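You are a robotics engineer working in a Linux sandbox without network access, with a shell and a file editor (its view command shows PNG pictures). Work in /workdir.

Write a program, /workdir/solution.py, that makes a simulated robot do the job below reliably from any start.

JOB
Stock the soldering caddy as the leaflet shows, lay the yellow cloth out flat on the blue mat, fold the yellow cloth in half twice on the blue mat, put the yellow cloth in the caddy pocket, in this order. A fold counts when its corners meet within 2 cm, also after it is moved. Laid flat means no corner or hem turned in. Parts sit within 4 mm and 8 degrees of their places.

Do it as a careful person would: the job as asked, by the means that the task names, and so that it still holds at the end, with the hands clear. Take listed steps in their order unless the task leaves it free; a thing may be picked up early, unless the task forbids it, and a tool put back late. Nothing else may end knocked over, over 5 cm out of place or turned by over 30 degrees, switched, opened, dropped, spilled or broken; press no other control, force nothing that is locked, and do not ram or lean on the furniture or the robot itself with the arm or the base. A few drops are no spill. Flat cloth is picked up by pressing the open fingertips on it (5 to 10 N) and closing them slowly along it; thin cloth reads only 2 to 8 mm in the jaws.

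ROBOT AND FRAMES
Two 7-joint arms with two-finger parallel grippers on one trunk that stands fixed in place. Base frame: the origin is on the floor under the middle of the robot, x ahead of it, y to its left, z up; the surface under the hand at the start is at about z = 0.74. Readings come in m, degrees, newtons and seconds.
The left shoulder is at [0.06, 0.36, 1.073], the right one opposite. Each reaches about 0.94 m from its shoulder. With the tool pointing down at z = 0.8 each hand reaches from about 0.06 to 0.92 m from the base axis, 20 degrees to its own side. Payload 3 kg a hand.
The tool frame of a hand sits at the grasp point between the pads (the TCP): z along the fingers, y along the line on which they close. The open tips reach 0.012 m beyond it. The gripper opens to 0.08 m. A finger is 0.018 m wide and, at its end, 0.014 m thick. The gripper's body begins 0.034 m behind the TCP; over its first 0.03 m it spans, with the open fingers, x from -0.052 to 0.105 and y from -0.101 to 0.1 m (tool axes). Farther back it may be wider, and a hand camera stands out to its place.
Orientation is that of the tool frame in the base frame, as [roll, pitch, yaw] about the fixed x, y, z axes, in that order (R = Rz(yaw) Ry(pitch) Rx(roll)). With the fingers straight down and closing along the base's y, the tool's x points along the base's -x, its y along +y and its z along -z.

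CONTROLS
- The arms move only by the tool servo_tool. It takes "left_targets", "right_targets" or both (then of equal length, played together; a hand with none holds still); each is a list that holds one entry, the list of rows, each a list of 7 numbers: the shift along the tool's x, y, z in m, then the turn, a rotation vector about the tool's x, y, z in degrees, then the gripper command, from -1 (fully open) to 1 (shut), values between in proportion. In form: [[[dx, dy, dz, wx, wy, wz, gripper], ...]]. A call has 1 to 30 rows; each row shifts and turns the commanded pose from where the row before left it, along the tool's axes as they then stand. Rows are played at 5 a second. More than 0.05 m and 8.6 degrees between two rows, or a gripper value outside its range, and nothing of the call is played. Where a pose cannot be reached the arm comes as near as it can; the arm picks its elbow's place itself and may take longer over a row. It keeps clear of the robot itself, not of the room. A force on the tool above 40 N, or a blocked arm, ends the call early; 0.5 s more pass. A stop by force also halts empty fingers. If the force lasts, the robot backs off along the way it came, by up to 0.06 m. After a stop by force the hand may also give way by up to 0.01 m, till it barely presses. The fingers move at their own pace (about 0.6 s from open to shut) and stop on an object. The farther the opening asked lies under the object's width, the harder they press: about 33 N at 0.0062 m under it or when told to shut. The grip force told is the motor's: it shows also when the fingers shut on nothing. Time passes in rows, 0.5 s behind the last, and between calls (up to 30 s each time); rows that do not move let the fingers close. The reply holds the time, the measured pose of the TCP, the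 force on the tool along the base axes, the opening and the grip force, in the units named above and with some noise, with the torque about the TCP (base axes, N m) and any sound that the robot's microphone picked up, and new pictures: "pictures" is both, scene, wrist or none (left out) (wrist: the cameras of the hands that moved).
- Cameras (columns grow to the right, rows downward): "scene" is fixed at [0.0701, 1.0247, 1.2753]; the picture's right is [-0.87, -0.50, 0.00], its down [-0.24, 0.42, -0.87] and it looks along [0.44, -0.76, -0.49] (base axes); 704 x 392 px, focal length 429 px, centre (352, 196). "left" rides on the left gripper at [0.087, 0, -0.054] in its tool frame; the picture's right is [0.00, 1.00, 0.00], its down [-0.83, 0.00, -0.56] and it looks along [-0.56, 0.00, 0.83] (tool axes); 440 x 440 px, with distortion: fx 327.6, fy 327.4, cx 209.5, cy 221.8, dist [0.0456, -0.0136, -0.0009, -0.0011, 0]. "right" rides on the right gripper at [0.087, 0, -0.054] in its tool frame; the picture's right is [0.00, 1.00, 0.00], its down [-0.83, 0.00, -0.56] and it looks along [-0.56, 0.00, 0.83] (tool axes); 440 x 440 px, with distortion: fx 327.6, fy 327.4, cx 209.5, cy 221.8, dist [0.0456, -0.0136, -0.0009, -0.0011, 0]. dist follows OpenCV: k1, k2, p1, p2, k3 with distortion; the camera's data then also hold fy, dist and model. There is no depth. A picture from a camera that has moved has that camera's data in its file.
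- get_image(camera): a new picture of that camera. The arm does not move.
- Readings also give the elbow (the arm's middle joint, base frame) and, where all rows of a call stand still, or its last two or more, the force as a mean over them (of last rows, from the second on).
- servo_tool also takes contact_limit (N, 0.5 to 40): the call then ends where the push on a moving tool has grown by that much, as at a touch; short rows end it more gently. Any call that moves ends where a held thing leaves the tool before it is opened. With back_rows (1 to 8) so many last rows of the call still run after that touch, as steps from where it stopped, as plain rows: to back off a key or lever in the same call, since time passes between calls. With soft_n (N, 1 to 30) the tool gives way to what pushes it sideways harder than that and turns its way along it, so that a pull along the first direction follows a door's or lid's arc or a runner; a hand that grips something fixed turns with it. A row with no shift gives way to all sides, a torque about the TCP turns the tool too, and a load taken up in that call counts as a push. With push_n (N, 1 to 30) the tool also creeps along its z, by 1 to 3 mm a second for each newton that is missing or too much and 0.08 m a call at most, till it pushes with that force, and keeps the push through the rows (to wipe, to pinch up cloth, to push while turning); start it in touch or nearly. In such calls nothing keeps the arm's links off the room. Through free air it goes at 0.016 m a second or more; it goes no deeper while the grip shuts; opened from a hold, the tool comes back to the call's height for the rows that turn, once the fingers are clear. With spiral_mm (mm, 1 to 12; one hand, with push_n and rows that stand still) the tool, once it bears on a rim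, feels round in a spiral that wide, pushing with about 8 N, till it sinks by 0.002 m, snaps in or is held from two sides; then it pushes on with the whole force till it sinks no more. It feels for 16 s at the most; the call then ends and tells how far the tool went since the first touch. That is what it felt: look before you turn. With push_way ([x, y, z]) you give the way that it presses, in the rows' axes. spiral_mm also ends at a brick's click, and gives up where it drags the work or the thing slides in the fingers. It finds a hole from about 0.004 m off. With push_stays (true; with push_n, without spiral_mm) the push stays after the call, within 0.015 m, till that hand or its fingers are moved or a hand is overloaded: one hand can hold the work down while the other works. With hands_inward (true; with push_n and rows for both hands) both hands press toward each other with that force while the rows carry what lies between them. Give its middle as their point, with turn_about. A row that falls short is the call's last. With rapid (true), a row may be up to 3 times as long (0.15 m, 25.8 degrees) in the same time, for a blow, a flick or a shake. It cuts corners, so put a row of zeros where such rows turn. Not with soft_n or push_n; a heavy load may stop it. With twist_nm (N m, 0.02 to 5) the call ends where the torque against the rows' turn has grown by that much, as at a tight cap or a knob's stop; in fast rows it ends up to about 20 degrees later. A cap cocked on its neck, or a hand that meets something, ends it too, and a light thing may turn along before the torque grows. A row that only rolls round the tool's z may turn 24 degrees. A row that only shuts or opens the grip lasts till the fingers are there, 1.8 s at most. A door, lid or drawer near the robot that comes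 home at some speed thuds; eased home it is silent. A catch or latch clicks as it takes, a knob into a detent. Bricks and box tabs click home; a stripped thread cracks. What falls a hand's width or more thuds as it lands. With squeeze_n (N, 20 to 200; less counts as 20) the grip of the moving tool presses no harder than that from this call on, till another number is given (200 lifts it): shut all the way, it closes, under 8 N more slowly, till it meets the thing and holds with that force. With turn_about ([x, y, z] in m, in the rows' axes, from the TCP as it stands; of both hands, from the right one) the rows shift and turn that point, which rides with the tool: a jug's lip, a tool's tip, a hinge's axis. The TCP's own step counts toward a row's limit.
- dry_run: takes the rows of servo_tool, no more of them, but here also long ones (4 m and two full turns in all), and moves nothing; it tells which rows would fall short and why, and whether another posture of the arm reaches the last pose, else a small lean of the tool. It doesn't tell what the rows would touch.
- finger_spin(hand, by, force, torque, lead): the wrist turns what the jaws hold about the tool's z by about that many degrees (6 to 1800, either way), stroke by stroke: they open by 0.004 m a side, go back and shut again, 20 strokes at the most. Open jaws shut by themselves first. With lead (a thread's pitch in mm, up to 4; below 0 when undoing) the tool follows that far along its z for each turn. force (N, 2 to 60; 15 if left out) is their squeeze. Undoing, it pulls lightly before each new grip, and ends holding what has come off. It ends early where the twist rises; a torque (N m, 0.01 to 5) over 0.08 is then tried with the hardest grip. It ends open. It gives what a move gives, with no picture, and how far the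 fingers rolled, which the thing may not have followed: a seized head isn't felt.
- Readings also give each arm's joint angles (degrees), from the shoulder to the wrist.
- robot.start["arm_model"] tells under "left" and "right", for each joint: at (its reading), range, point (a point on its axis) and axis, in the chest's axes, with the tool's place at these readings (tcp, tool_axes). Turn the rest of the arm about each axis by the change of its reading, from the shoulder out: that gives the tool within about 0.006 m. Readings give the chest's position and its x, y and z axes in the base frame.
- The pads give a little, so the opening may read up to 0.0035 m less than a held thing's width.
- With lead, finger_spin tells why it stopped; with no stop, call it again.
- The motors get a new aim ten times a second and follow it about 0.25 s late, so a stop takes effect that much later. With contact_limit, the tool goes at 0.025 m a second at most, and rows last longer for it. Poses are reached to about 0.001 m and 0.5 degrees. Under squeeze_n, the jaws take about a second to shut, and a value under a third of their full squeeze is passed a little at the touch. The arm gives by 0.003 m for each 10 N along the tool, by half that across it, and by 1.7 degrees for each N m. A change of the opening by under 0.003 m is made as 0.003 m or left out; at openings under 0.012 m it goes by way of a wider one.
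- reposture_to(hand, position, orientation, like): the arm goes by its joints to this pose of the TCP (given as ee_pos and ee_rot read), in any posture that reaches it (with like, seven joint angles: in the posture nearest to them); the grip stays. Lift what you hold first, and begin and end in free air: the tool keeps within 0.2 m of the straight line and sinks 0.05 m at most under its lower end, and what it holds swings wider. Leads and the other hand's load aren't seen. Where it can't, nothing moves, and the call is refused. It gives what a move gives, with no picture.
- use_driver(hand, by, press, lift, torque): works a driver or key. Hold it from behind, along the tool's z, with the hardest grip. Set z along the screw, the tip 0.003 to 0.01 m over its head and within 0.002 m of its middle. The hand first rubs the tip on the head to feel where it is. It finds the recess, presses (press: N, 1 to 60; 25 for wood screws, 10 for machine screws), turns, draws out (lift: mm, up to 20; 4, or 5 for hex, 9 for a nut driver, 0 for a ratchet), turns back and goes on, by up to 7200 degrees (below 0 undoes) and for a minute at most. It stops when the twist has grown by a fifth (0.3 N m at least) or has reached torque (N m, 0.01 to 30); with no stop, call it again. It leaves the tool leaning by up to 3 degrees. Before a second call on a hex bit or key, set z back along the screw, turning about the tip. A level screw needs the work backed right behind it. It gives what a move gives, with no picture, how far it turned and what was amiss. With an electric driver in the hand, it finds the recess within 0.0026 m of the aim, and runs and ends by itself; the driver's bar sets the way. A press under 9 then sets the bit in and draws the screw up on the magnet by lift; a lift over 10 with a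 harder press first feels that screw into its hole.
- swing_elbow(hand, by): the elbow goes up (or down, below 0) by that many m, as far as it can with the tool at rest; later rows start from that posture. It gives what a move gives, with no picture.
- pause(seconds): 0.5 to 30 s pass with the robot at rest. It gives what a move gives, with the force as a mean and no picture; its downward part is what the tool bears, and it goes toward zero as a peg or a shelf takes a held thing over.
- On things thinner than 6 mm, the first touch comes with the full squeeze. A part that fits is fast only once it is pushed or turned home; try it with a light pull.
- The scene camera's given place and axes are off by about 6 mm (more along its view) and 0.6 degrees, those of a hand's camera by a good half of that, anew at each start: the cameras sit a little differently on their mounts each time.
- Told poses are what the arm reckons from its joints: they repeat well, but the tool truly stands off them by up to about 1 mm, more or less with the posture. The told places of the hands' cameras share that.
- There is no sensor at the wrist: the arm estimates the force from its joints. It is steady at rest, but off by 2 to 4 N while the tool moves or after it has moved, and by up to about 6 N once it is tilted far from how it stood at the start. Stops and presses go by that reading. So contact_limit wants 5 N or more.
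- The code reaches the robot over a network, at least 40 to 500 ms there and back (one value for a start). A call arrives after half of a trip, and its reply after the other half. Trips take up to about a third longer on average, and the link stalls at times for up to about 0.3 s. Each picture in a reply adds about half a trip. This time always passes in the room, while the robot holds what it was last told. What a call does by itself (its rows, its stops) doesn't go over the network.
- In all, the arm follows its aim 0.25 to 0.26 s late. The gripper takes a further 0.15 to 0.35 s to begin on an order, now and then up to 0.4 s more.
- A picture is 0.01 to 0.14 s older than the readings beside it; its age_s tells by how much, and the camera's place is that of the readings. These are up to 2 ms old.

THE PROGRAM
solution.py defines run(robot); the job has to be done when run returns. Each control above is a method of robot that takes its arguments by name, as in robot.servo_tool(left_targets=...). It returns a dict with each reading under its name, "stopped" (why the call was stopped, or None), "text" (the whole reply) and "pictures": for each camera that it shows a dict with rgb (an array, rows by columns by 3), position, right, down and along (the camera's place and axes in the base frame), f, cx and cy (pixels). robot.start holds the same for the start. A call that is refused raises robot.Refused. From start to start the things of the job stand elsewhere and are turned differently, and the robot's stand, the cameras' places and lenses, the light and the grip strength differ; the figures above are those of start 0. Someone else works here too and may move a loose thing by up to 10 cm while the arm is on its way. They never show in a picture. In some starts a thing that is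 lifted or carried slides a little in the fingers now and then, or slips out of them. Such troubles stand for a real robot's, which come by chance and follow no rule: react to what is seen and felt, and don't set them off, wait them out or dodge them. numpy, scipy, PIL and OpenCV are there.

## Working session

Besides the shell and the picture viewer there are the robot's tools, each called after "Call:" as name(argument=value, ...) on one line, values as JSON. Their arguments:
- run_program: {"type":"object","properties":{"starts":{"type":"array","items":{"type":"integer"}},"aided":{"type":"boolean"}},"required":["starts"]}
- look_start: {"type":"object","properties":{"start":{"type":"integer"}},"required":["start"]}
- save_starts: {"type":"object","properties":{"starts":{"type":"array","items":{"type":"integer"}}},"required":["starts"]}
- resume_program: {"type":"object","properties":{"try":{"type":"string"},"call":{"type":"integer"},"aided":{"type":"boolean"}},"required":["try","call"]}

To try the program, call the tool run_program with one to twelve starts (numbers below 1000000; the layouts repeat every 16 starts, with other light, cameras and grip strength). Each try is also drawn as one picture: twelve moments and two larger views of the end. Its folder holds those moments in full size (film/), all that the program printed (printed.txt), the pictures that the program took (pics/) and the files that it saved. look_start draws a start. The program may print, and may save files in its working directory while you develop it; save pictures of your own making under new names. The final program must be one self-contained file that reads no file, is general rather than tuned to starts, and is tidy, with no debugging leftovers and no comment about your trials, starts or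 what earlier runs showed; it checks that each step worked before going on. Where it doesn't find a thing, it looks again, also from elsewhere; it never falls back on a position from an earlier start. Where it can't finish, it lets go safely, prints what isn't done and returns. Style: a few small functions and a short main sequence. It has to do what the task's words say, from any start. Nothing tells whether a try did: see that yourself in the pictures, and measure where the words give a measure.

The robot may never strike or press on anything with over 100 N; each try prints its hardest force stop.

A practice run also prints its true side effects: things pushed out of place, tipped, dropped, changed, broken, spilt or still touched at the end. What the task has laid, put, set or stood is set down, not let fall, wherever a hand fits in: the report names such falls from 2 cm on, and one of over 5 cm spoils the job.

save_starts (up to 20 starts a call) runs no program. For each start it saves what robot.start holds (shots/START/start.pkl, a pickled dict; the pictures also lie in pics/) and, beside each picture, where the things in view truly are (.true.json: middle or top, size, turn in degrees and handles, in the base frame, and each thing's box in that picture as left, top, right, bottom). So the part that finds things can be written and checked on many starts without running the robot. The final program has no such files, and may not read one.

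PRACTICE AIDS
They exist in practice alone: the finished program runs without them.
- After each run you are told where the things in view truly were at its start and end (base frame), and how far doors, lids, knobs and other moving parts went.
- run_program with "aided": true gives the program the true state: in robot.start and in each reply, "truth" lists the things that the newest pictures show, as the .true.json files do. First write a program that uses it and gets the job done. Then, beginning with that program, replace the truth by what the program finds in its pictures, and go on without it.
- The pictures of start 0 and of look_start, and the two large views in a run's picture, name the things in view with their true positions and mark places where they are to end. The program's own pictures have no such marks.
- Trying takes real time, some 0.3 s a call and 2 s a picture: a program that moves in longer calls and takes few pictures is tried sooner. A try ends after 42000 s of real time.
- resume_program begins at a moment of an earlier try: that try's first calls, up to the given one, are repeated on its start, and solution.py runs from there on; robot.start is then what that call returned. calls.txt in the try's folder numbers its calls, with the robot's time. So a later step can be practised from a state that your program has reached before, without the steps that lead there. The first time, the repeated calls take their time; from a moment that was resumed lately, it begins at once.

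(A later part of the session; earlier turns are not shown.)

```bash
cd /workdir && sed -n 285,356p src/f_cloth.py
```

```text
def flat_margins(terrain, middle, u):
    """The room for laying the open cloth, for taking its far edge and for taking its middle line."""
    corners = corners_of(middle, u, SIDE, SIDE)
    yield room_on_mat(terrain, corners)
    yield from grip_margins(terrain, sheet_grips(corners))
    grips = edge_grips(*corners[1:3], u)
    yield from grip_margins(terrain, grips)
    yield from carry_margins(terrain, grips, heading(u) + 90, [(middle - u * 0.11, 0.01, 0.06), (middle + u * 0.17, 0.27, 0.12)])


def strip_margins(terrain, middle, u):
    """The room for laying the cloth as a strip along u with its spine on the right, and for taking that up."""
    hem, spine = (middle + across(u) * side * SIDE / 4 for side in (1, -1))
    yield room_on_mat(terrain, corners_of(middle, u, SIDE, SIDE / 2))
    yield from grip_margins(terrain, strip_grips(hem, spine))
    grips = sheet_grips(corners_of(middle, u, SIDE, SIDE))
    yield from carry_margins(terrain, grips, heading(u), [(hem, 0.13, 0.05), (spine, 0.01, 0.04)])


def stack_margins(terrain, middle, u):
    """The room for laying the cloth folded twice, from far to near, and for taking it up again."""
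    corners = corners_of(middle, u, SIDE / 2, SIDE / 2)
    yield room_on_mat(terrain, corners)
    yield from grip_margins(terrain, stack_grips(corners))
    grips = strip_grips(corners[:2].mean(0) - across(u) * 0.013, corners[2:].mean(0))
    yield from carry_margins(terrain, grips, heading(u) + 90, [(middle + u * 0.16, 0.14, 0.08), (middle - u * 0.06, 0.012, 0.03)])


def best_place(terrain, headings, margins, ahead=0.21):
    """The middle and the direction that leave the most room."""
    best, most = None, -1.0
    for step in (0.02, 0.005):
        centre, angles = (best[0], heading(best[1]) + np.array([-3, 0, 3])) if best else (terrain.bench.corner + [ahead, -0.18], headings)
        for x, y, angle in itertools.product(*[range(-2, 3) if best else sorted(range(-4, 5), key=abs)] * 2, angles):
            place, least = (centre + step * np.array([x, y]), toward(angle)), 1.0
            for margin in margins(terrain, *place):
                least = min(least, margin)
                if least <= most:
                    break
            else:
                best, most = place, least
    log("  place", best[0] - terrain.bench.corner, heading(best[1]), np.round(list(margins(terrain, *best)), 3))  #DEV
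    return best


# ---------------------------------------------------------------- the cloth: laying it flat

def tip_grips(shape, top_only):
    """One-hand grips at the outline's tips, by the edge or on the top layer, each with its tip."""
    for i, hand, side in itertools.product(shape.tips or [0], HANDS, (1, -1)):
        out = shape.line(i - 15, i + 15)[1]
        if top_only:
            yield i, Ridge(hand, shape[i] - out * 0.045, out * side, 2, [0])
        else:
            yield i, Pinch(hand, shape[i] - out * 0.004, out, across(out) * side)


def draw_out(rig, bench, shape, grip):
    """Lifts the cloth with one hand and draws it out on the mat, so that a corner of it trails; tells where the hand was."""
    hand, row = grip.hand, min(0.29, 0.58 - bench.corner[0])
    end, way = (bench.corner + [row, -0.37], toward(-87)) if hand == "right" else (bench.corner + [row - 0.14, -0.07], toward(125))
    if not pinch_up(rig, [grip]):
        return grip.point
    R = tool(nearest(grip.yaw + heading(way) - heading(grip.normal), easy_yaw(hand, above(end, 0)), 180))
    back = max(s for s in np.arange(0.1, 0.34, 0.02) if s < 0.11 or reach_left(hand, above(end - way * s, 0.36)) > -0.1)
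    rig.go({hand: [(above(grip.end, 0.08), None), in_reach(hand, above(shape.middle, 0.3), grip.R), in_reach(hand, above(end - way * back, 0.38), R)]})
    rig.move({hand: [in_reach(hand, above(end - way * back * s, z), R) for s, z in ((0.85, 0.31), (0.55, 0.19), (0.1, 0.045), (0, 0.03))]})
    Carry(rig, [grip]).let_go(way, R[:2, 1] @ way * (grip.upright[:2, 1] @ grip.normal) < 0, 0.03)
    return end + way * BITE / 2
```

```bash
cd /workdir && cat src/a_core.py src/b_view.py
```

```text
import itertools

import cv2
import numpy as np
from scipy import ndimage
from scipy.optimize import least_squares
from scipy.spatial import ConvexHull
from scipy.spatial.transform import Rotation

HANDS = ("left", "right")
SHOULDER = {"left": np.array([0.06, 0.36, 1.073]), "right": np.array([0.06, -0.36, 1.073])}
LENS = np.array([0.087, 0.0, -0.054])
UP = np.array([0.0, 0.0, 1.0])
DOWN = np.diag([-1.0, 1.0, -1.0])
MAT = 0.74


class Unfinished(Exception):
    """The job can't be taken any further."""


# ---------------------------------------------------------------- geometry

def unit(v):
    return np.asarray(v, float) / max(np.linalg.norm(v), 1e-12)


def norm(v):
    return np.linalg.norm(v, axis=-1)


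def turn(axis, degrees):
    return Rotation.from_rotvec(unit(axis) * degrees, degrees=True).as_matrix()


def swing(a, b):
    """The least turn that takes one unit vector to another."""
    return turn(np.cross(a, b), np.degrees(np.arctan2(norm(np.cross(a, b)), a @ b)))


def heading(v):
    return np.degrees(np.arctan2(v[1], v[0]))


def toward(degrees):
    return np.array([np.cos(np.radians(degrees)), np.sin(np.radians(degrees))])


def across(v):
    """The level vector a quarter turn to the left of v."""
    return np.array([-v[1], v[0]])


def nearest(angle, to, period=360):
    return to + (angle - to + period / 2) % period - period / 2


def above(xy, height):
    return np.array([xy[0], xy[1], MAT + height])


def compose(a, b):
    """A pose given in the axes of another; a pose is a place and axes."""
    return a[0] + a[1] @ b[0], a[1] @ b[1]


def inverse(pose):
    return -pose[0] @ pose[1], pose[1].T


def shifted(pose, x):
    return pose[0] + x[:3], Rotation.from_rotvec(x[3:]).as_matrix() @ pose[1]


def placed(points, pose):
    return pose[0] + points @ pose[1].T


def raised(pose, by):
    return pose[0] + UP * by, pose[1]


def angle_between(R, S):
    return np.degrees(Rotation.from_matrix(S.T @ R).magnitude())


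def tool(yaw=0.0, pitch=0.0):
    """Fingers down and turned by yaw; a pitch above 0 swings the tips to the camera's side."""
    return turn(UP, yaw) @ turn([0, 1, 0], pitch) @ DOWN


def leaned(R, way, degrees):
    """R with the fingertips swung toward a level direction."""
    return turn([way[1], -way[0], 0], degrees) @ R


def easy_yaw(hand, p):
    """The yaw at which the last wrist joint is in the middle of its range."""
    return heading(p[:2] - SHOULDER[hand][:2]) + (-45 if hand == "left" else 45)


def reach_left(hand, p, R=DOWN):
    """How far inside the arm's reach a pose lies (below 0: outside)."""
    wrist = p - 0.21 * R[:, 2] - SHOULDER[hand]
    return min(0.718 - np.hypot(norm(wrist[:2]) - 0.088, wrist[2]), norm(wrist[:2]) - 0.315)


def in_reach(hand, p, R):
    """The pose, leaned as little as the arm needs to get there."""
    out = unit(p[:2] - SHOULDER[hand][:2])
    tries = (leaned(R, out, lean) for lean in sorted(range(-40, 42, 2), key=abs))
    return p, next((S for S in tries if reach_left(hand, p, S) > 0.004), R)


def tip_depth(R, opening):
    """How far the fingertips reach below the TCP."""
    return abs(R[2]) @ [0.009, opening / 2 + 0.014, 0.012]


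def box(low, high):
    return np.array(list(itertools.product(*zip(low, high))), float)


def circle(radius, z):
    return np.c_[toward(np.arange(0, 360, 10)).T * radius, np.full(36, z)]


def fingers(opening):
    """The corners of both fingers in the tool's axes."""
    side = [(0, 0.012), (0.014, 0.012), (0.027, -0.016), (0.027, -0.034), (0, -0.034)]
    return np.array([[(x, s * (opening / 2 + y), z) for y, z in side for x in (-0.01, 0.01)] for s in (1, -1)])


PALM = [box((-0.023, -0.102, -0.045), (0.023, 0.102, -0.034)), box((-0.03, -0.102, -0.11), (0.03, 0.102, -0.045)),
        box((-0.052, -0.017, -0.088), (0, 0.017, -0.046)), box((0, -0.016, -0.085), (0.116, 0.016, -0.048)),
        np.r_[circle(0.05, -0.27)[::3], circle(0.05, -0.1)[::3]]]


def forearm(hand, p, R):
    """Where the elbow and the wrist are when the elbow is up."""
    shoulder, z = SHOULDER[hand], R[:, 2]
    top = p - 0.21 * z
    wrist = top - 0.088 * unit(top - shoulder - (top - shoulder) @ z * z)
    way, far = unit(wrist - shoulder), norm(wrist - shoulder)
    part = (far ** 2 + 0.327 ** 2 - 0.393 ** 2) / (2 * far)
    return shoulder + part * way + np.sqrt(max(0.327 ** 2 - part ** 2, 0)) * unit(UP - way[2] * way), wrist


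def wrist_bend(hand, p, R):
    """The angle between forearm and tool; the wrist flails where it is small."""
    elbow, wrist = forearm(hand, p, R)
    return np.degrees(np.arccos(unit(wrist - elbow) @ R[:, 2]))


def arm_balls(hand, p, R):
    """Balls (middles, radii) that cover the forearm and the hand."""
    body = np.array([[0, 0, -0.21], [0, 0, -0.15], [0, 0.07, -0.07], [0, -0.07, -0.07], [-0.02, 0, -0.07], [0.095, 0, -0.067]])
    return np.r_[np.linspace(*forearm(hand, p, R), 7), placed(body, (p, R))], np.array([0.06] * 8 + [0.05, 0.032, 0.032, 0.032, 0.022])


def arms_apart(left, right):
    """The clearance between the arms at two poses."""
    (a, r), (b, s) = arm_balls("left", *left), arm_balls("right", *right)
    return (norm(a[:, None] - b) - r[:, None] - s).min()


# ---------------------------------------------------------------- moving

def split(hand, p, R):
    """A pose as place, lean and yaw, in which straight paths stay clear of the wrist's limits."""
    axis = np.cross(-UP, R[:, 2])
    lean = unit(axis) * np.degrees(np.arctan2(norm(axis), -R[2, 2]))
    flat = Rotation.from_rotvec(-lean, degrees=True).as_matrix() @ R @ DOWN
    return np.r_[p, lean[:2], nearest(heading(flat[:, 0]), easy_yaw(hand, p))]


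def join(a):
    return a[:3], Rotation.from_rotvec([a[3], a[4], 0], degrees=True).as_matrix() @ tool(a[5])


class Rig:
    """The robot, moved by poses in the base frame."""

    def __init__(self, robot):
        self.robot, self.now = robot, robot.start
        self.opening = {hand: min(self.width(hand), 0.08) for hand in HANDS}
        self.mount = {hand: np.zeros(6) for hand in HANDS}
        self.keep_off = lambda p, R: p

    def pose(self, hand):
        angles = self.now[hand + "_ee_rot"]
        return np.array(self.now[hand + "_ee_pos"]), Rotation.from_euler("xyz", angles, degrees=True).as_matrix()

    def width(self, hand):
        return self.now[hand + "_grip_width"]

    def view(self, hand):
        reply = self.robot.get_image(camera=hand)
        note_truth(reply)  #DEV
        p, R = self.pose(hand)
        return View(reply["pictures"][hand], self.mount[hand], p + fingers(self.width(hand)) @ R.T)

    def rows(self, hand, track):
        (p, R), rows = self.pose(hand), []
        for q, S, opening in track:
            spin = Rotation.from_matrix(R.T @ S).as_rotvec(degrees=True)
            rows.append([float(v) for v in (*R.T @ (q - p), *spin, np.clip(1 - opening / 0.04, -1, 1))])
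            p, R = q, S
        return [rows]

    def rows_done(self, tracks):
        """How far a call for both hands got; it ends at a row that falls short."""
        off = sum(np.array([norm(p - self.pose(h)[0]) + angle_between(R, self.pose(h)[1]) / 1000 for p, R, _ in track[:30]])
                  for h, track in tracks.items())
        if off[-1] > 0.012: log("  ENDED", self.now["t"], len(off) - np.argmin(off[::-1]), len(off), off.min())  #DEV
        return len(off) - (np.argmin(off[::-1]) if off[-1] > 0.012 else 0)

    def play(self, tracks, **options):
        """Plays one (place, axes, opening) per row and hand; tells why it was stopped, if it was."""
        for call in range(10):
            if not all(self.is_at(h, *track[0][:2], 0.0499, 8.5) for h, track in tracks.items()):
                bridge = self.steps({h: track[:1] for h, track in tracks.items()}, 0.2)
                tracks = {h: [*bridge[h], *track[1:]] for h, track in tracks.items()}
                log("  LAG", self.now["t"], len(bridge[next(iter(bridge))]))  #DEV
            self.now = self.robot.servo_tool(**{h + "_targets": self.rows(h, track[:30]) for h, track in tracks.items()}, **options)
            done = self.rows_done(tracks) if len(tracks) > 1 and not self.now["stopped"] and "push_n" not in options else 30
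            self.opening.update({h: track[:done][-1][2] for h, track in tracks.items()})
            tracks = {h: track[done:] for h, track in tracks.items()}
            note_truth(self.now)  #DEV
            if self.now["stopped"]: log("  STOP", self.now["t"], self.now["stopped"][:150])  #DEV
            if self.now["stopped"] or not any(tracks.values()):
                break
        return self.now["stopped"]

    def steps(self, ways, speed):
        """Rows through each hand's goals (place, axes or None[, opening]), the hands keeping step."""
        at = {h: np.r_[split(h, *self.pose(h)), self.opening[h]] for h in ways}
        tracks = {h: [] for h in ways}
        for goals in zip(*ways.values()):
            to = {h: np.r_[np.r_[g[0], at[h][3:6]] if g[1] is None else split(h, *g[:2]), g[2] if g[2:] else at[h][6]]
                  for h, g in zip(ways, goals)}
            steps = max(max(norm((to[h] - at[h])[:3]) * 5 / speed, norm((to[h] - at[h])[3:6]) / 7 - 0.01, 1) for h in ways)
            for s, h in itertools.product(np.linspace(0, 1, int(np.ceil(steps)) + 1)[1:], ways):
                a = at[h] + s * (to[h] - at[h])
                tracks[h].append((*join(a), a[6]))
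            at = to
        return tracks

    def tracks(self, ways, speed):
        """The steps through the goals, bent round what is in the way."""
        return self.steps({h: [(self.keep_off(p, R), R, opening) for p, R, opening in track]
                           for h, track in self.steps(ways, speed).items()}, 0.245)

    def move(self, ways, speed=0.2, **options):
        return self.play(self.tracks(ways, speed), **options)

    def is_at(self, hand, p, R, gap=0.003, degrees=1.5):
        q, S = self.pose(hand)
        return norm(q - p) < gap and angle_between(R, S) < degrees

    def go(self, ways, speed=0.24):
        """Moves through free air and makes up for what fell short; tells whether the hands got there."""
        ends = {h: [track[-1]] for h, track in self.tracks(ways, speed).items()}
        for attempt in range(3):
            if self.move(ends if attempt else ways, speed):
                return False
            if all(self.is_at(h, *ends[h][0][:2]) for h in ends):
                return True
            log("  SHORT", self.now["t"], {h: np.round(split(h, *self.pose(h)) - split(h, *ends[h][0][:2]), 3).tolist() for h in ends})  #DEV
        return False

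    def can_reach(self, ways):
        """Whether the arms get through the goals, each other and their own limits counted."""
        tracks = {h: track[(len(track) - 1) % 4::4] for h, track in self.tracks(ways, 0.24).items()}
        try:
            text = self.robot.dry_run(**{h + "_targets": self.rows(h, track[-30:]) for h, track in tracks.items()})["text"]
        except self.robot.Refused as why:
            log("  REFUSED", why)  #DEV
            return False
        if "every row is in reach" not in text: log("  dry", text[:400].replace("\n", " "))  #DEV
        return "every row is in reach" in text

    def unwind(self, hand, goal=None):
        """Brings an elbow that has swung aside back up, or a stuck arm to its goal; the hand must be in free air."""
        angles, (p, R) = self.now[hand + "_joint angles"], goal or self.pose(hand)
        if abs(angles[2]) < 25 and (abs(angles[4]) < 25 or R[2, 2] > -0.95) and self.is_at(hand, p, R, 0.02, 8):
            return
        side, out = 1 if hand == "right" else -1, heading(p[:2] - SHOULDER[hand][:2])
        like = [side * out, 0, 0, 120, 0, 60, side * (out - split(hand, p, R)[5])]
        try:
            self.now = self.robot.reposture_to(hand=hand, position=p.tolist(), like=[float(a) for a in like],
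                                               orientation=Rotation.from_matrix(R).as_euler("xyz", degrees=True).tolist())
            log("  unwind", hand, angles, self.now[hand + "_joint angles"])  #DEV
        except self.robot.Refused as why:
            log("  unwind refused", why)  #DEV
            pass

    def travel(self, hand, p, R):
        """Takes the empty hand to a pose high over the bench, keeping it off its shoulder."""
        here, out = self.pose(hand)[0], self.pose(hand)[0] - SHOULDER[hand]
        clear = here + np.r_[unit(out[:2]) * max(0.42 - norm(out[:2]), 0), max(MAT + 0.16 - here[2], 0)]
        self.go({hand: [(clear, None)] * bool(norm(clear - here) > 0.01) + [(p, R, 0.08)]})
        self.unwind(hand, (p, R))

    def lift(self, hands, height):
        """Takes the hands straight up to at least this height over the mat."""
        self.move({h: [(np.maximum(self.pose(h)[0], [-9, -9, MAT + height]), None)] for h in hands})


# ---------------------------------------------------------------- seeing

class View:
    """A hand camera's picture; mount corrects the camera's told place (shift and turn, in its own axes)."""

    def __init__(self, shot, mount, fingers=()):
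        self.shot, self.fingers = shot, fingers
        self.rgb = cv2.GaussianBlur(shot["rgb"].astype(np.float32), (0, 0), 0.6)
        self.K = np.array([[shot["f"], 0, shot["cx"]], [0, shot.get("fy", shot["f"]), shot["cy"]], [0, 0, 1]])
        self.dist = np.array(shot.get("dist", np.zeros(5)), float)
        self.aim(mount)

    def aim(self, mount):
        told = np.c_[self.shot["right"], self.shot["down"], self.shot["along"]]
        self.R = (Rotation.from_matrix(told) * Rotation.from_rotvec(mount[3:])).as_matrix()
        self.at = self.shot["position"] + told @ mount[:3]

    def pixels(self, points):
        c = (points - self.at) @ self.R
        x, y = (np.clip(c[..., i] / np.maximum(c[..., 2], 1e-6), -1.5, 1.5) for i in (0, 1))
        k1, k2, p1, p2, _ = self.dist
        r2 = x * x + y * y
        gain = 1 + r2 * (k1 + k2 * r2)
        u = x * gain + 2 * p1 * x * y + p2 * (r2 + 2 * x * x)
        v = y * gain + p1 * (r2 + 2 * y * y) + 2 * p2 * x * y
        return np.stack([u * self.K[0, 0] + self.K[0, 2], v * self.K[1, 1] + self.K[1, 2]], -1)

    def on_level(self, pixels, z):
        flat = cv2.undistortPoints(np.array(pixels, float).reshape(-1, 1, 2), self.K, self.dist)[:, 0]
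        rays = np.c_[flat, np.ones(len(flat))] @ self.R.T
        return self.at + rays * ((z - self.at[2]) / rays[:, 2:])

    def scale(self, point):
        """Pixels a metre at a point."""
        return self.K[0, 0] / max((point - self.at) @ self.R[:, 2], 0.05)

    def covered_by(self, solids, wider=0):
        """The pixels behind convex solids, each given by its corners."""
        mask = np.zeros(self.rgb.shape[:2], np.uint8)
        for corners in solids:
            cv2.fillConvexPoly(mask, cv2.convexHull(np.int32(self.pixels(corners) * 16)), 1, shift=4)
        return cv2.dilate(mask, np.ones((2 * wider + 1,) * 2)) > 0


def camera_at(place, yaw=0.0, pitch=34.0):
    """The tool pose that puts the hand's camera at a place; at the usual pitch it looks straight down."""
    R = tool(yaw, pitch)
    return place - R @ LENS, R


def sample(image, pixels, outside=0.0):
    """An image's values at an array of pixels."""
    image, places = np.float32(image), np.float32(pixels).reshape(-1, pixels.shape[-2], 2)
    values = cv2.remap(image, places, None, cv2.INTER_LINEAR, borderValue=(outside,) * 3)
    return values.reshape(pixels.shape[:-1] + image.shape[2:])


def blurred(mask, sigma):
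    return cv2.GaussianBlur(np.float32(mask), (0, 0), sigma)


def yellow(view):
    r, g, b = view.rgb.transpose(2, 0, 1)
    return (np.minimum(r, g) - b > 0.35 * r + 4) & (g > 0.62 * r) & (r > 0.9 * g)


def blue(view):
    r, g, b = view.rgb.transpose(2, 0, 1)
    return (b > 1.15 * r + 3) & (g > r)


def outline(view, solids):
    """Points round the silhouette of convex solids, with their outward normals in the picture."""
    points, normals = [], []
    for corners in solids:
        pixels = view.pixels(corners)
        hull = cv2.convexHull(np.float32(pixels), returnPoints=False)[:, 0]
        hull = np.r_[hull, hull[0]]
        sides = np.diff(pixels[hull], axis=0)
        along = np.r_[0, np.cumsum(norm(sides))]
        steps = np.linspace(0, along[-1], int(min(along[-1] / 3, 90)) + 3)[1:-1]
        points.append(np.stack([np.interp(steps, along, c) for c in corners[hull].T], 1))
        sides = sides[np.searchsorted(along, steps) - 1]
        normals.append(sides[:, ::-1] * [1, -1] / norm(sides)[:, None])
    points, normals = np.vstack(points), np.vstack(normals)
    outer = sample(view.covered_by(solids), view.pixels(points) + 2 * normals) < 0.5
    return points[outer], normals[outer]


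def edges(view, inside, solids, reach):
    """Where the picture has the solids' outline: its points, their true pixels, the normals and weights."""
    points, normals = outline(view, solids)
    if len(points):
        seen = ~np.isnan(sample(inside, view.pixels(points), np.nan))
        points, normals = points[seen], normals[seen]
    if not len(points):
        return points, normals, normals, np.zeros(0)
    steps, start = np.arange(-reach - 2, reach + 2.1, 0.5), view.pixels(points)
    lines = start[:, None] + normals[:, None] * steps[:, None]
    rgb, inside, steps = sample(view.rgb, lines), sample(inside, lines, np.nan), steps[4:-4]
    gate = np.nan_to_num(np.clip(inside[:, :-8] - inside[:, 8:], 0, 1))
    sharp = norm(rgb[:, 5:-3] - rgb[:, 3:-5]) * gate
    best = steps[np.argmax(sharp * np.exp(-(steps / reach) ** 2 / 2), 1)]
    peak = (sharp * (abs(steps - best[:, None]) < 1.6)) ** 3 + 1e-9
    shifts = peak @ steps / peak.sum(1)
    return points, start + normals * shifts[:, None], normals, np.clip(peak.max(1) ** (1 / 3) / 15 - 0.15, 0, 1)


def misfit(view, points, pixels, normals, weights):
    return ((view.pixels(points) - pixels) * normals).sum(1) * weights


def best_fit(misfits, x, reach):
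    """The numbers (in units of how far they may be off) that leave the least misfit, stray edges aside."""
    soft = max(reach / 5, 0.4)
    return least_squares(lambda x: np.r_[np.arcsinh(np.concatenate(misfits(x)) / soft) * soft, x], x, max_nfev=8, diff_step=None).x
```

```bash
cd /workdir && cat src/e_shape.py src/g_main.py exp/dbg.py exp/e28.py exp/e26.py src/d_bench.py
```

```text
# ---------------------------------------------------------------- the cloth: its shape

SIDE = 0.295
STEP = 0.002


class Shape:
    """The cloth's outline on the mat as seen from an eye, counterclockwise in even steps, with its tips."""

    def __init__(self, points, eye):
        ring = np.r_[points, points[:1]]
        along = np.r_[0, np.cumsum(norm(np.diff(ring, axis=0)))]
        ring = np.stack([np.interp(np.arange(0, along[-1], STEP), along, c) for c in ring.T], 1)
        area = cv2.contourArea(ring.astype(np.float32), oriented=True)
        self.ring = ndimage.gaussian_filter1d(ring if area > 0 else ring[::-1], 0.7, axis=0, mode="wrap")
        self.area, self.middle, self.eye = abs(area), ring.mean(0), eye
        back, ahead = (np.roll(self.ring, k, 0) - self.ring for k in (12, -12))
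        angle = (heading(back.T) - heading(ahead.T)) % 360
        self.tips = list(np.nonzero((angle == ndimage.minimum_filter1d(angle, 21, mode="wrap")) & (angle < 140))[0])

    def __getitem__(self, index):
        return self.ring[index % len(self.ring)]

    def between(self, i, j):
        return self[np.arange(i, j + np.sign(j - i), np.sign(j - i))]

    def line(self, i, j):
        """A point of the outline between two indices, and the outward normal there."""
        points = self.between(min(i, j), max(i, j))
        half = len(points) // 2
        return points.mean(0), -across(unit(points[-half:].mean(0) - points[:half].mean(0)))

    def waviness(self, i, j):
        points = self.between(i, j)
        return abs((points - points[0]) @ across(unit(points[-1] - points[0]))).max()

    def corner(self, i):
        """Where the hems at a tip would meet, and how much (0 to 1) the tip looks like a flat corner."""
        (a, m), (b, n) = self.line(i - 28, i - 7), self.line(i + 7, i + 28)
        if abs(m @ n) > 0.8:
            return self[i], 0.0
        meet = np.linalg.solve([m, n], [a @ m, b @ n])
        missing = norm(self.between(i - 8, i + 8) - meet).min()
        wavy = sum(self.waviness(i + 2 * s, i + 55 * s) for s in (-1, 1))
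        return meet, np.exp(-(m @ n / 0.33) ** 2 - (missing / 0.012) ** 2 - (wavy / 0.028) ** 2)

    def frame(self, u):
        """The rectangle that the hems lie on: its middle, its direction nearest to u, and its size along and across that."""
        def misfit(x):
            return (abs((self.ring - x[:2]) @ np.c_[toward(x[2]), across(toward(x[2]))]) - x[3:] / 2).max(1)

        angle = nearest(cv2.minAreaRect(np.float32(self.ring * 1000))[2], heading(u), 90)
        x = np.r_[self.middle, angle, np.ptp(self.ring @ np.c_[toward(angle), across(toward(angle))], axis=0) - 0.005]
        for scale in (0.004, 0.0015):
            x = least_squares(misfit, x, loss="cauchy", f_scale=scale, x_scale=[1, 1, 400, 1, 1]).x
        return x[:2], toward(x[2]), x[3:]

    def corners(self, u):
        """Where the hems near each corner would meet, in the order of corners_of."""
        middle, u, size = self.frame(u)
        axes, found = np.c_[u, across(u)], []
        for corner in (corners_of(middle, u, *size) - middle) @ axes:
            inside = (corner - (self.ring - middle) @ axes) * np.sign(corner)
            hems = [inside[(abs(inside[:, 1 - k] - 0.04) < 0.027) & (inside[:, k] < 0.03), k] for k in (0, 1)]
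            found.append(middle + axes @ (corner - np.sign(corner) * [np.percentile(np.r_[hem, 0.03], 30) for hem in hems]))
        return np.array(found)

    def missing(self, corners):
        return np.array([norm(self.ring - corner).min() for corner in corners])

    def ends(self, corners):
        """The points of the outline that lie farthest toward the corners."""
        return self.ring[np.argmax(self.ring @ (corners - self.middle).T, 0)]

    def shortfall(self, corners):
        """How much the shortest hem lacks."""
        return SIDE - norm(self.ends(corners) - np.roll(self.ends(corners), 1, 0)).min()

    def flaw(self):
        """How much (m) a hem or a corner lacks at worst, if the cloth is to lie flat."""
        middle, u, size = self.frame(toward(0))
        missing = self.missing(self.corners(u))
        dent = (size / 2 - abs((self.ring - middle) @ np.c_[u, across(u)])).min(1).max()
        log("  flat?", round(self.area / SIDE ** 2, 3), size, np.round(missing, 3), dent)  #DEV
        return max(*missing, *abs(size - SIDE), 0.75 * dent, (1 - self.area / SIDE ** 2) * 0.22)

    def mismatch(self, u, deep, wide):
        """By how much (m) layers stand out at worst, if the cloth is to be folded to this size; a lack counts for less."""
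        corners = self.corners(u)
        excess = norm(corners - np.roll(corners, -1, 0)) - [deep, wide, deep, wide]
        log("  folded?", (excess * 1000).round(1), "missing", (self.missing(corners) * 1000).round(), round(self.area / deep / wide, 3))  #DEV
        return max(excess.max(), -excess.min() / 3, self.missing(corners).max() / 3, (1 - self.area / deep / wide) / 25)

    def is_folded(self):
        return self.area < 0.6 * SIDE ** 2 and self.area > 0.85 * np.prod(cv2.minAreaRect(np.float32(self.ring))[1])

    def edge(self, start, way):
        """Where the outline lies from a place in the cloth, going one way."""
        ahead = (abs((self.ring - start) @ across(way)) < 0.035) & ((self.ring - start) @ way > 0)
        return start + way * np.percentile((self.ring[ahead] - start) @ way, 40)


def corners_of(middle, u, deep, wide):
    """Near left, far left, far right and near right."""
    return np.array([middle + u * deep / 2 * a + across(u) * wide / 2 * b for a, b in ((-1, 1), (1, 1), (1, -1), (-1, -1))])


def park(rig, bench, hand):
    left_rest = above(np.maximum(bench.corner + [0.18, 0.42], [0.5, 0]), 0.28), tool(-60)
    rig.travel(hand, *(RIGHT_REST if hand == "right" else left_rest))


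def camera_over(middle):
    """The right hand's pose for a look at a place, from as nearly above it as the arm reaches."""
    out = unit(middle - SHOULDER["right"][:2])
    for pitch in range(28, -1, -4):
        pose = camera_at(above(middle - out * 0.37 * np.tan(np.radians(28 - pitch)), 0.37), max(heading(out), 20), pitch)
        if reach_left("right", *pose) > 0.01:
            break
    return pose


def look_at_cloth(rig, bench, middle=None, height=0.002):
    """The cloth's shape, seen from above a place or over the whole free strip, failing that from elsewhere."""
    rig.lift(HANDS, 0.1)
    park(rig, bench, "left")
    wide = [camera_at(above(bench.corner + [0.075, y], 0.47), 0, 10) for y in (-0.2, 0.1, -0.35)]
    for pose in wide if middle is None else [camera_over(middle)] + wide:
        rig.travel("right", *pose)
        view = bench.note(rig.view("right"))
        cl("state" if middle is None else "close")  #DEV
        outlines, _ = cv2.findContours(yellow(view).astype(np.uint8), cv2.RETR_EXTERNAL, cv2.CHAIN_APPROX_NONE)
        if any(cv2.contourArea(outline) > 1500 for outline in outlines):
            return Shape(view.on_level(max(outlines, key=cv2.contourArea)[:, 0], MAT + height)[:, :2], view.at)
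    raise Unfinished("the cloth was not found")


def corner_heights(rig, bench, shape, corners):
    """How high the corners stand: as far up their lines of sight from above as a low view across the cloth shows yellow."""
    ends, ups, heights = shape.ends(corners), np.arange(0, 0.04, 0.0005), np.zeros(4)
    for hand, other, pair in (("left", "right", [2, 3]), ("right", "left", [0, 1])):
        way = unit(corners[pair].mean(0) - shape.middle)
        park(rig, bench, other)
        rig.travel(hand, *in_reach(hand, *camera_at(above(shape.middle - way * 0.13, 0.14), heading(way), -24)))
        view = rig.view(hand)
        keep("low", view, shape, corners, pair)  #DEV
        for i in pair:
            foot = above(ends[i] + unit(shape.middle - ends[i]) * 0.003, 0.002)
            sight = foot + np.outer(ups, (shape.eye - foot) / (shape.eye - foot)[2])
            heights[i] = max(ups[sample(yellow(view), view.pixels(sight)) > 0.5], default=0)
    return heights
# ---------------------------------------------------------------- the job

def clear_hands(rig):
    """Sets down whatever a hand still holds, and takes both hands up."""
    for hand in HANDS:
        if rig.opening[hand] < 0.015 and rig.width(hand) > EMPTY:
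            rig.move({hand: [(above(rig.pose(hand)[0], 0.02), None)]}, 0.05, contact_limit=7)
            rig.play({hand: [(*rig.pose(hand), rig.width(hand) + 0.02)] * 3})
    rig.lift(HANDS, CRUISE)


def run(robot):
    rig, undone = Rig(robot), ["stocking the caddy", "laying out, folding and stowing the cloth"]
    try:
        bench = meet_bench(rig)
        stock(rig, bench)
        undone.pop(0)
        stow_cloth(rig, bench)
    except (Unfinished, robot.Refused) as why:
        print("Not done: %s (%s)." % ("; ".join(undone), why))
        clear_hands(rig)
import time as _time, os as _os
_T0=_time.time()
_LOG=open('log.txt','w')
try: START=int(_os.getcwd().split('start')[-1])
except Exception: START=0
VAR=START//16
TRUTH={}
def log(*a):
    print(*[np.round(x,4).tolist() if isinstance(x,(np.ndarray,np.floating,float)) else x for x in a],file=_LOG,flush=True)
def note_truth(reply):
    for t in reply.get('truth') or []: TRUTH[t['name']]=t
def say(rig, tag, hands=HANDS):
    n=rig.now
    log(tag, 't',n['t'], 'real %.0f'%(_time.time()-_T0), *[f"| {h[0]} {n[h+'_ee_pos']} F {n[h+'_ft_force']} w {n[h+'_grip_width']}" for h in hands])
def cl(tag):
    c=TRUTH.get('yellow cloth')
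    if c: log(tag,c['own_corners'],'open',c['lies_open'],'top',c['top_z'],{k:v for k,v in c.items() if k not in ('name','centre','corners','own_corners','lies_open','top_z','box')} or '')
TN={'mask bottle':'solder mask bottle','tinner pot':'tip tinner pot','paste jar':'solder paste jar'}
def tell(part, text):
    t=TRUTH.get(TN.get(part.name,part.name))
    if not part.pose: return log('  ',part.name,text,'NOT FOUND',t and t['centre'])
    log('  ',part.name,text,'at',part.pose[0].round(3),'tilt %.0f'%part.tilt(),*(['err',((part.pose[0]-t['centre'])*1000).round(1),'true tilt',t['tilt']] if t else []))
def true(): return np.array(TRUTH['yellow cloth']['own_corners'])
def gaps(tag):
    if 'yellow cloth' not in TRUTH: return
    c=true(); t=TRUTH['yellow cloth']; log(tag,'gaps',(np.sort([norm(c[i]-c[j]) for i in range(4) for j in range(i)])*1000).round().astype(int),'xy',(c[:,:2]*1000).round().astype(int),'z',((c[:,2]-MAT)*1000).round().astype(int),'top',round((t['top_z']-MAT)*1000),'open',t['lies_open'])
def aimed(grips):
    if 'yellow cloth' not in TRUTH: return
    c=true()[:,:2]; v=unit(grips[0].point-grips[1].point); u=-across(v); q=(c-grips[0].point)@np.c_[u,v]; o=np.argsort(-q[:,1])
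    log('AIM off',np.round([-1000*q[o[:2],0].mean(),-1000*q[o[2:],0].mean()],1),'len',np.round(1000*abs(q[o[::2],0]-q[o[1::2],0])),'z',((true()[o,2]-MAT)*1000).round(),'w',grips[0].wide,'open',TRUTH['yellow cloth']['lies_open'])
PICS='none'; T_STOCK=800; WALL=9300; KEPT=[]
import pickle as _pk
_look,_advance,_flat,_heights=look_at_cloth,advance,lay_flat,corner_heights
def keep(tag,view,shape,corners,pair):
    KEPT.append(dict(tag=tag,shot=view.shot,at=view.at,R=view.R,fingers=view.fingers,ring=shape.ring,eye=shape.eye,middle=shape.middle,corners=corners,pair=pair,true=true()))
    _pk.dump(KEPT[-1],open('keep%03d.pkl'%len(KEPT),'wb'))
def peek(rig,bench,shape,u):
    c=shape.corners(u); out=unit(c[1]-SHOULDER['right'][:2])
    rig.travel('right',*in_reach('right',*camera_at(above(c[1]-out*.07,.22),max(heading(out),20),20))); keep('peek',rig.view('right'),shape,c,[1])
def corner_heights(rig,bench,shape,corners):
    h=_heights(rig,bench,shape,corners); t=true(); z=np.array([t[np.argmin(norm(t[:,:2]-c)),2]-MAT for c in corners])
    log('HEIGHTS',len(KEPT),(h*1000).round().astype(int),'true',(z*1000).round().astype(int),'t',rig.now['t']); return z
def look_at_cloth(rig,bench,middle=None,height=.002):
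    if middle is None and _time.time()-_T0>WALL: raise Unfinished('time')
    return _look(rig,bench,middle,height)
def advance(rig,bench,aside):
    if rig.now['t']>T_STOCK: raise Unfinished('stock time')
    return _advance(rig,bench,aside)
def lay_flat(*a):
    global PICS
    PICS='none'; r=_flat(*a); PICS='wrist'; return r
def run(robot):
    import traceback
    rig=Rig(robot); note_truth(robot.start); bench=meet_bench(rig)
    log('SETUP',START,(bench.caddy[0].round(4).tolist(),rig.mount['left'].round(4).tolist(),rig.mount['right'].round(4).tolist()))
    for step in (stock,stow_cloth):
        try: step(rig,bench); print(step.__name__,'done',rig.now['t'])
        except Unfinished as why: print('UNFINISHED',why); clear_hands(rig)
        except Exception: log(traceback.format_exc()); print('CRASH',step.__name__); clear_hands(rig)
        say(rig,'END '+step.__name__)
PICS='none'; T_CLOTH=720; LIMIT=[1e9]; SLIP=VAR%2; ONCE_OFF,TWICE_OFF=.008,.02
_look,_flat=look_at_cloth,lay_flat
def look_at_cloth(rig,bench,middle=None,height=.002):
    if middle is None and rig.now['t']>LIMIT[0]: raise Unfinished('time')
    return _look(rig,bench,middle,height)
def lay_flat(*a):
    global PICS
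    PICS='none'; r=_flat(*a); PICS='wrist'; return r
def run(robot):
    import traceback
    rig=Rig(robot); note_truth(robot.start); bench=meet_bench(rig)
    log('SETUP',START,(bench.caddy[0].round(4).tolist(),rig.mount['left'].round(4).tolist(),rig.mount['right'].round(4).tolist()))
    for p in bench.parts: p.pose=bench.seat(p,90)
    _look(rig,bench); LIMIT[0]=rig.now['t']+T_CLOTH
    try: stow_cloth(rig,bench); print('done',rig.now['t'])
    except Unfinished as why: print('UNFINISHED',why); clear_hands(rig)
    except Exception: log(traceback.format_exc()); print('CRASH'); clear_hands(rig)
    say(rig,'END')
# ---------------------------------------------------------------- the bench

CELL = 0.002
LEVELS = MAT + 0.0001 + np.r_[np.arange(0, 0.11, 0.002), np.arange(0.11, 0.28, 0.01)]
FIXTURES = [box((-0.135, -0.285, -0.032), (0.135, 0.215, -0.022)), box((-0.106, -0.271, -0.03), (0.106, 0.065, -0.018)),
            box((-0.122, -0.285, -0.03), (0.122, -0.27, -0.012)), box((-0.122, 0.06, -0.03), (0.122, 0.082, -0.012)),
            box((-0.106, -0.064, -0.02), (0.106, 0.065, 0)), box((-0.106, -0.271, -0.02), (0.106, -0.264, 0)),
            box((-0.106, -0.271, -0.02), (-0.1, 0, 0)), box((0.1, -0.271, -0.02), (0.106, 0, 0)),
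            box((-0.2, -0.82, -0.032), (0.3, -0.775, 0.015))]
SHELF = np.array([0.25, 0.11, 0.285])


class Bench:
    """Where the caddy and the parts are, and where the mat has been seen to be free."""

    def __init__(self, caddy, parts, views):
        self.caddy, self.parts = caddy, parts
        board = placed(np.mgrid[-0.12:0.12:0.005, 0.085:0.205:0.005, -0.022:-0.021].reshape(3, -1).T, caddy)
        self.grey = np.nanmedian(np.vstack([sample(view.rgb, view.pixels(board), np.nan) for view in views]), 0)
        self.grid = np.mgrid[-0.36:0.46:CELL, -0.8:0.66:CELL, 0:1][..., 0].transpose(1, 2, 0) + above(caddy[0], 0)
        self.free = self.grid[..., 0] < caddy[0][0] + np.where(self.grid[..., 1] < caddy[0][1] - 0.66, 0.28, 0.15)
        self.corner, self.pocket = placed(np.array([[-0.185, -0.285, 0], [0, -0.164, 0]]), caddy)[:, :2]

    def note(self, view):
        self.free |= sample((blue(view) | yellow(view)) & ~view.covered_by(view.fingers, 3), view.pixels(self.grid)) > 0.5
        return classify(view, self.parts, self.grey)

    def cells(self, points):
        return (points[..., :2] - self.grid[0, 0, :2]) / CELL

    def footprint(self, corners):
        mask = np.zeros(self.free.shape, np.uint8)
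        return cv2.fillConvexPoly(mask, cv2.convexHull(np.int32(self.cells(corners)[:, ::-1] * 16)), 1, shift=4) > 0

    def solids(self, but=()):
        return [solid for part in self.parts if part.pose and part not in but for solid in part.at()]

    def heights(self, solids):
        """The height of everything on the bench; what is not known behind the board is taken to rise like the leaflet."""
        for solid in solids:
            self.free |= cv2.dilate(np.uint8(self.footprint(solid)), np.ones((7, 7))) > 0
        patches = ndimage.label(self.free)[0]
        heights = MAT + np.clip(2.7 * CELL * (cv2.distanceTransform(np.uint8(patches != patches[0, 0]), cv2.DIST_L2, 5) - 1), 0, 0.265)
        for solid in [placed(corners, self.caddy) for corners in FIXTURES] + solids:
            faces, under = ConvexHull(solid).equations, self.footprint(solid)
            faces = faces[faces[:, 2] > 0.05]
            heights[under] = np.maximum(heights[under], ((self.grid[under][:, :2] @ faces[:, :2].T + faces[:, 3]) / -faces[:, 2]).min(1))
        return heights

    def under_shelf(self, pose):
        """Whether the hand keeps clear of the wall shelf behind the board."""
        return not (placed(placed(PALM_SKIN, pose), inverse(self.caddy)) > SHELF).all(1).any()

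    def seat(self, part, yaw):
        return compose(self.caddy, (np.r_[part.hole, HOLE_FLOOR - CADDY_TOP + part.size[2] / 2], turn(UP, yaw)))


def skin(solids, step):
    """Points all over the faces of convex solids."""
    weights = np.array([(a, b, 40 - a - b) for a in range(41) for b in range(41 - a)]) / 40
    points = np.vstack([weights @ corners[face] for corners in solids for face in ConvexHull(corners).simplices])
    return points[np.unique(np.round(points / step), axis=0, return_index=True)[1]]


PALM_SKIN = skin(PALM, 0.008)
FINGER_SKIN = skin([box((-0.009, 0, -0.008), (0.009, 0.014, 0.012)), box((-0.0105, 0.005, -0.034), (0.0105, 0.027, -0.008))], 0.003)


class Terrain:
    """The room that the bench leaves to a hand that comes straight down."""

    def __init__(self, bench, solids):
        self.bench, self.heights = bench, bench.heights(solids)
        gaps = [cv2.distanceTransform(np.uint8(self.heights < z), cv2.DIST_L2, 5) * CELL for z in LEVELS]
        self.gaps = np.array([0 * gaps[0]] + gaps, np.float32)

    def cell(self, points):
        return tuple(np.clip(np.int32(self.bench.cells(points) + 0.5), 0, np.array(self.heights.shape) - 1).T)

    def room(self, points):
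        """The level distance from each point to anything that is as high."""
        return self.gaps[(np.searchsorted(LEVELS, points[:, 2]), *self.cell(points))] - CELL / 2

    def room_for_hand(self, pose, opening):
        finger = FINGER_SKIN + [0, opening / 2, 0]
        return min(self.room(placed(np.r_[finger, finger * [1, -1, 1]], raised(pose, -0.001))).min(),
                   self.room(placed(PALM_SKIN, raised(pose, -0.003))).min() - 0.005)

    def keep_off(self, p, R):
        """The place, drawn back as far as it takes to keep the gripper's body off the things on the bench."""
        places, palm = p + np.arange(0, 0.3, 0.005)[:, None] * [-1, 0, 0.3], PALM_SKIN @ R.T - 0.003 * UP
        q = next((q for q in places if self.room(q + palm).min() > 0), p)  #DEV
        if norm(q - p) > 0.001 and p[2] < MAT + 0.06: log("  KEPT OFF", p, q - p)  #DEV
        return next((q for q in places if self.room(q + palm).min() > 0), p)
```

```bash
cd /workdir && ls runs | tail -14 && ls runs/048_start742 | head -20 && grep -n "STOP\|ENDED\|SHORT\|LAG\|KEPT\|unwind" runs/048_start742/log.txt | cut -c1-220 | head -60
```

```text
046_start734
047_start734
048_start736
048_start737
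048_start739
048_start741
048_start742
048_start743
048_start744
048_start746
048_start747
048_start749
048_start750
048_start751
calls.txt
film
film.png
keep001.pkl
keep002.pkl
keep003.pkl
keep004.pkl
keep005.pkl
keep006.pkl
keep007.pkl
keep008.pkl
keep009.pkl
keep010.pkl
keep011.pkl
keep012.pkl
keep013.pkl
keep014.pkl
keep015.pkl
keep016.pkl
keep017.pkl
1:  unwind right [-5.5, -17.6, -31.5, 130.4, -10.2, 65.1, -31.6] [-40.7, -14.9, 0.9, 130.6, 0.2, 64.3, -40.1]
3:  unwind left [-31.7, -19.6, 30.9, 136.2, -0.4, 68.4, -52.9] [0.3, -16.6, 1.0, 136.0, -10.2, 69.2, -44.5]
15:  unwind right [-3.4, 0.0, 38.0, 114.1, 0.2, 65.9, -45.5] [-3.4, 0.0, 38.0, 114.2, 0.2, 65.9, -45.4]
16:  unwind right [6.7, 27.1, 35.6, 110.6, -21.0, 48.9, -46.9] [38.5, 22.5, 1.3, 111.3, -0.7, 46.4, -60.0]
18:  SHORT 77.1 {'right': [0.004, -0.0, -0.001, 0.198, 0.301, 0.399]}
19:  unwind right [16.6, -24.2, -50.7, 129.6, -20.1, 67.8, -23.4] [-41.2, -14.9, 1.2, 130.6, 0.4, 64.2, -40.2]
37:  STOP 139.3 stopped in row 3 (left hand): the force on the tool changed by as much as was asked; the commanded pose now lies on the row's line, as far along as th
45:  STOP 169.3 stopped in row 3 (left hand): the force on the tool changed by as much as was asked; the commanded pose now lies on the row's line, as far along as th
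65:  STOP 233.4 stopped in row 3 (left hand): the force on the tool changed by as much as was asked; the commanded pose now lies on the row's line, as far along as th
75:  STOP 260.4 stopped in row 3 (left hand): the force on the tool changed by as much as was asked; the commanded pose now lies on the row's line, as far along as th
85:  STOP 288.4 stopped in row 3 (left hand): the force on the tool changed by as much as was asked; the commanded pose now lies on the row's line, as far along as th
94:  STOP 316.1 stopped in row 3 (left hand): the force on the tool changed by as much as was asked; the commanded pose now lies on the row's line, as far along as th
104:  STOP 347.1 stopped in row 3 (left hand): the force on the tool changed by as much as was asked; the commanded pose now lies on the row's line, as far along as th
115:  STOP 392.6 stopped in row 3 (left hand): the force on the tool changed by as much as was asked; the commanded pose now lies on the row's line, as far along as th
122:  unwind left [2.7, -1.9, 27.7, 143.1, 1.6, 38.5, -120.8] [22.9, -1.7, 7.4, 143.1, 0.5, 38.5, -120.0]
126:  STOP 423.7 stopped in row 3 (left hand): the force on the tool changed by as much as was asked; the commanded pose now lies on the row's line, as far along as th
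129:  unwind right [-25.2, -16.1, 25.7, 122.1, 6.8, 82.6, -2.6] [2.1, -14.3, 1.3, 122.1, 0.9, 82.1, 3.1]
139:  SHORT 478.9 {'right': [-0.002, -0.002, -0.002, 0.006, -0.1, 0.4]}
145:  STOP 521.5 stopped in row 11 (left hand): the force on the tool changed by as much as was asked; the commanded pose now lies on the row's line, as far along as t
153:  STOP 572.5 stopped in row 11 (left hand): the force on the tool changed by as much as was asked; the commanded pose now lies on the row's line, as far along as t
156:  SHORT 590.4 {'left': [0.002, -0.001, -0.002, -0.137, 0.037, -0.1]}
162:  STOP 625.5 stopped in row 5 (right hand): the force on the tool changed by as much as was asked; the commanded pose now lies on the row's line, as far along as t
165:  unwind right [-36.4, -17.8, 35.6, 121.7, 9.7, 83.1, -5.0] [3.4, -14.0, 0.2, 121.8, 0.6, 82.3, 3.5]
171:  STOP 677.6 stopped in row 13 (right hand): the held thing left the tool; the commanded pose is now the measured one
178:  STOP 714.7 stopped in row 16 (right hand): the force on the tool passed its limit at 48 N (the readings are from after the stop); the commanded pose is now the m
180:  STOP 726.0 stopped in row 8 (right hand): the force on the tool changed by as much as was asked; the commanded pose now lies on the row's line, as far along as t
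187:  SHORT 755.5 {'left': [0.003, 0.0, 0.002, -0.065, 0.123, 0.089]}
189:  SHORT 771.5 {'left': [-0.001, -0.001, -0.003, 0.03, 0.129, -0.001]}
195:  SHORT 804.8 {'right': [0.0, 0.001, -0.003, 0.094, 0.105, 0.1]}
196:  unwind right [-27.0, -16.7, 27.4, 122.4, 7.4, 82.4, -2.8] [3.8, -14.2, -0.2, 122.1, 0.4, 82.1, 3.6]
207:  STOP 876.4 stopped in row 14 (right hand): the force on the tool changed by as much as was asked; the commanded pose now lies on the row's line, as far along as 
210:  unwind right [-30.7, -16.6, 30.7, 121.7, 8.0, 82.9, -3.0] [3.5, -14.3, 0.1, 122.1, 0.6, 82.0, 3.4]
215:  STOP 917.2 stopped in row 16 (left hand): the held thing left the tool; the commanded pose is now the measured one
217:  STOP 927.2 stopped in row 8 (left hand): the force on the tool changed by as much as was asked; the commanded pose now lies on the row's line, as far along as th
225:  unwind right [-36.5, -18.9, 35.5, 122.7, 10.4, 82.6, -5.7] [3.1, -14.2, 0.4, 122.0, 0.7, 82.2, 3.4]
230:  SHORT 990.1 {'left': [-0.003, -0.001, -0.002, -0.063, 0.223, -0.267]}
231:  STOP 998.8 stopped in row 16 (left hand): the held thing left the tool; the commanded pose is now the measured one
233:  STOP 1009.5 stopped in row 13 (right hand): the force on the tool changed by as much as was asked; the commanded pose now lies on the row's line, as far along as 
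241:  STOP 1060.0 stopped in row 10 (left hand): the force on the tool changed by as much as was asked; the commanded pose now lies on the row's line, as far along as t
244:  unwind right [-50.0, -22.4, 46.6, 121.8, 14.9, 84.3, -9.8] [2.9, -14.2, 0.6, 122.1, 0.8, 82.1, 3.1]
250:  STOP 1109.1 stopped in row 5 (right hand): the force on the tool changed by as much as was asked; the commanded pose now lies on the row's line, as far along as t
253:  unwind right [-29.0, -16.6, 29.3, 121.9, 7.6, 82.7, -3.1] [3.5, -14.3, 0.2, 122.1, 0.5, 82.1, 3.7]
258:  STOP 1148.9 stopped in row 16 (right hand): the force on the tool passed its limit at 54 N (the readings are from after the stop); the commanded pose is now the m
260:  STOP 1159.4 stopped in row 11 (right hand): the force on the tool changed by as much as was asked; the commanded pose now lies on the row's line, as far along as 
273:  ENDED 1235.4 5 18 0.0331
274:  LAG 1235.4 2
275:  ENDED 1237.0 2 14 0.0183
276:  LAG 1237.0 2
277:  ENDED 1238.5 1 13 0.0046
278:  ENDED 1239.6 1 12 0.0219
279:  ENDED 1241.0 1 11 0.0242
280:  LAG 1241.0 2
283:  unwind left [-77.1, 75.5, 107.0, 130.1, -67.9, 93.0, -4.1] [5.2, -8.5, 3.2, 136.3, 0.5, 52.3, -51.8]
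284:  unwind right [-27.5, -16.3, 27.8, 121.8, 7.4, 82.8, -2.6] [3.3, -14.3, 0.2, 122.2, 0.6, 82.0, 3.6]
289:  STOP 1299.2 stopped in row 11 (right hand): the force on the tool passed its limit at 40 N (the readings are from after the stop); the commanded pose is now the m
290:  STOP 1302.2 stopped in row 7 (right hand): the force on the tool passed its limit at 42 N (the readings are from after the stop); the commanded pose is now the me
294:  SHORT 1332.4 {'left': [0.002, -0.003, 0.001, 0.211, 0.236, -0.3]}
300:  ENDED 1361.2 11 26 0.029
301:  STOP 1367.8 stopped in row 8 (right hand): the force on the tool changed by as much as was asked; the commanded pose now lies on the row's line, as far along as t
309:  STOP 1414.5 stopped in row 10 (right hand): the force on the tool changed by as much as was asked; the commanded pose now lies on the row's line, as far along as 
```

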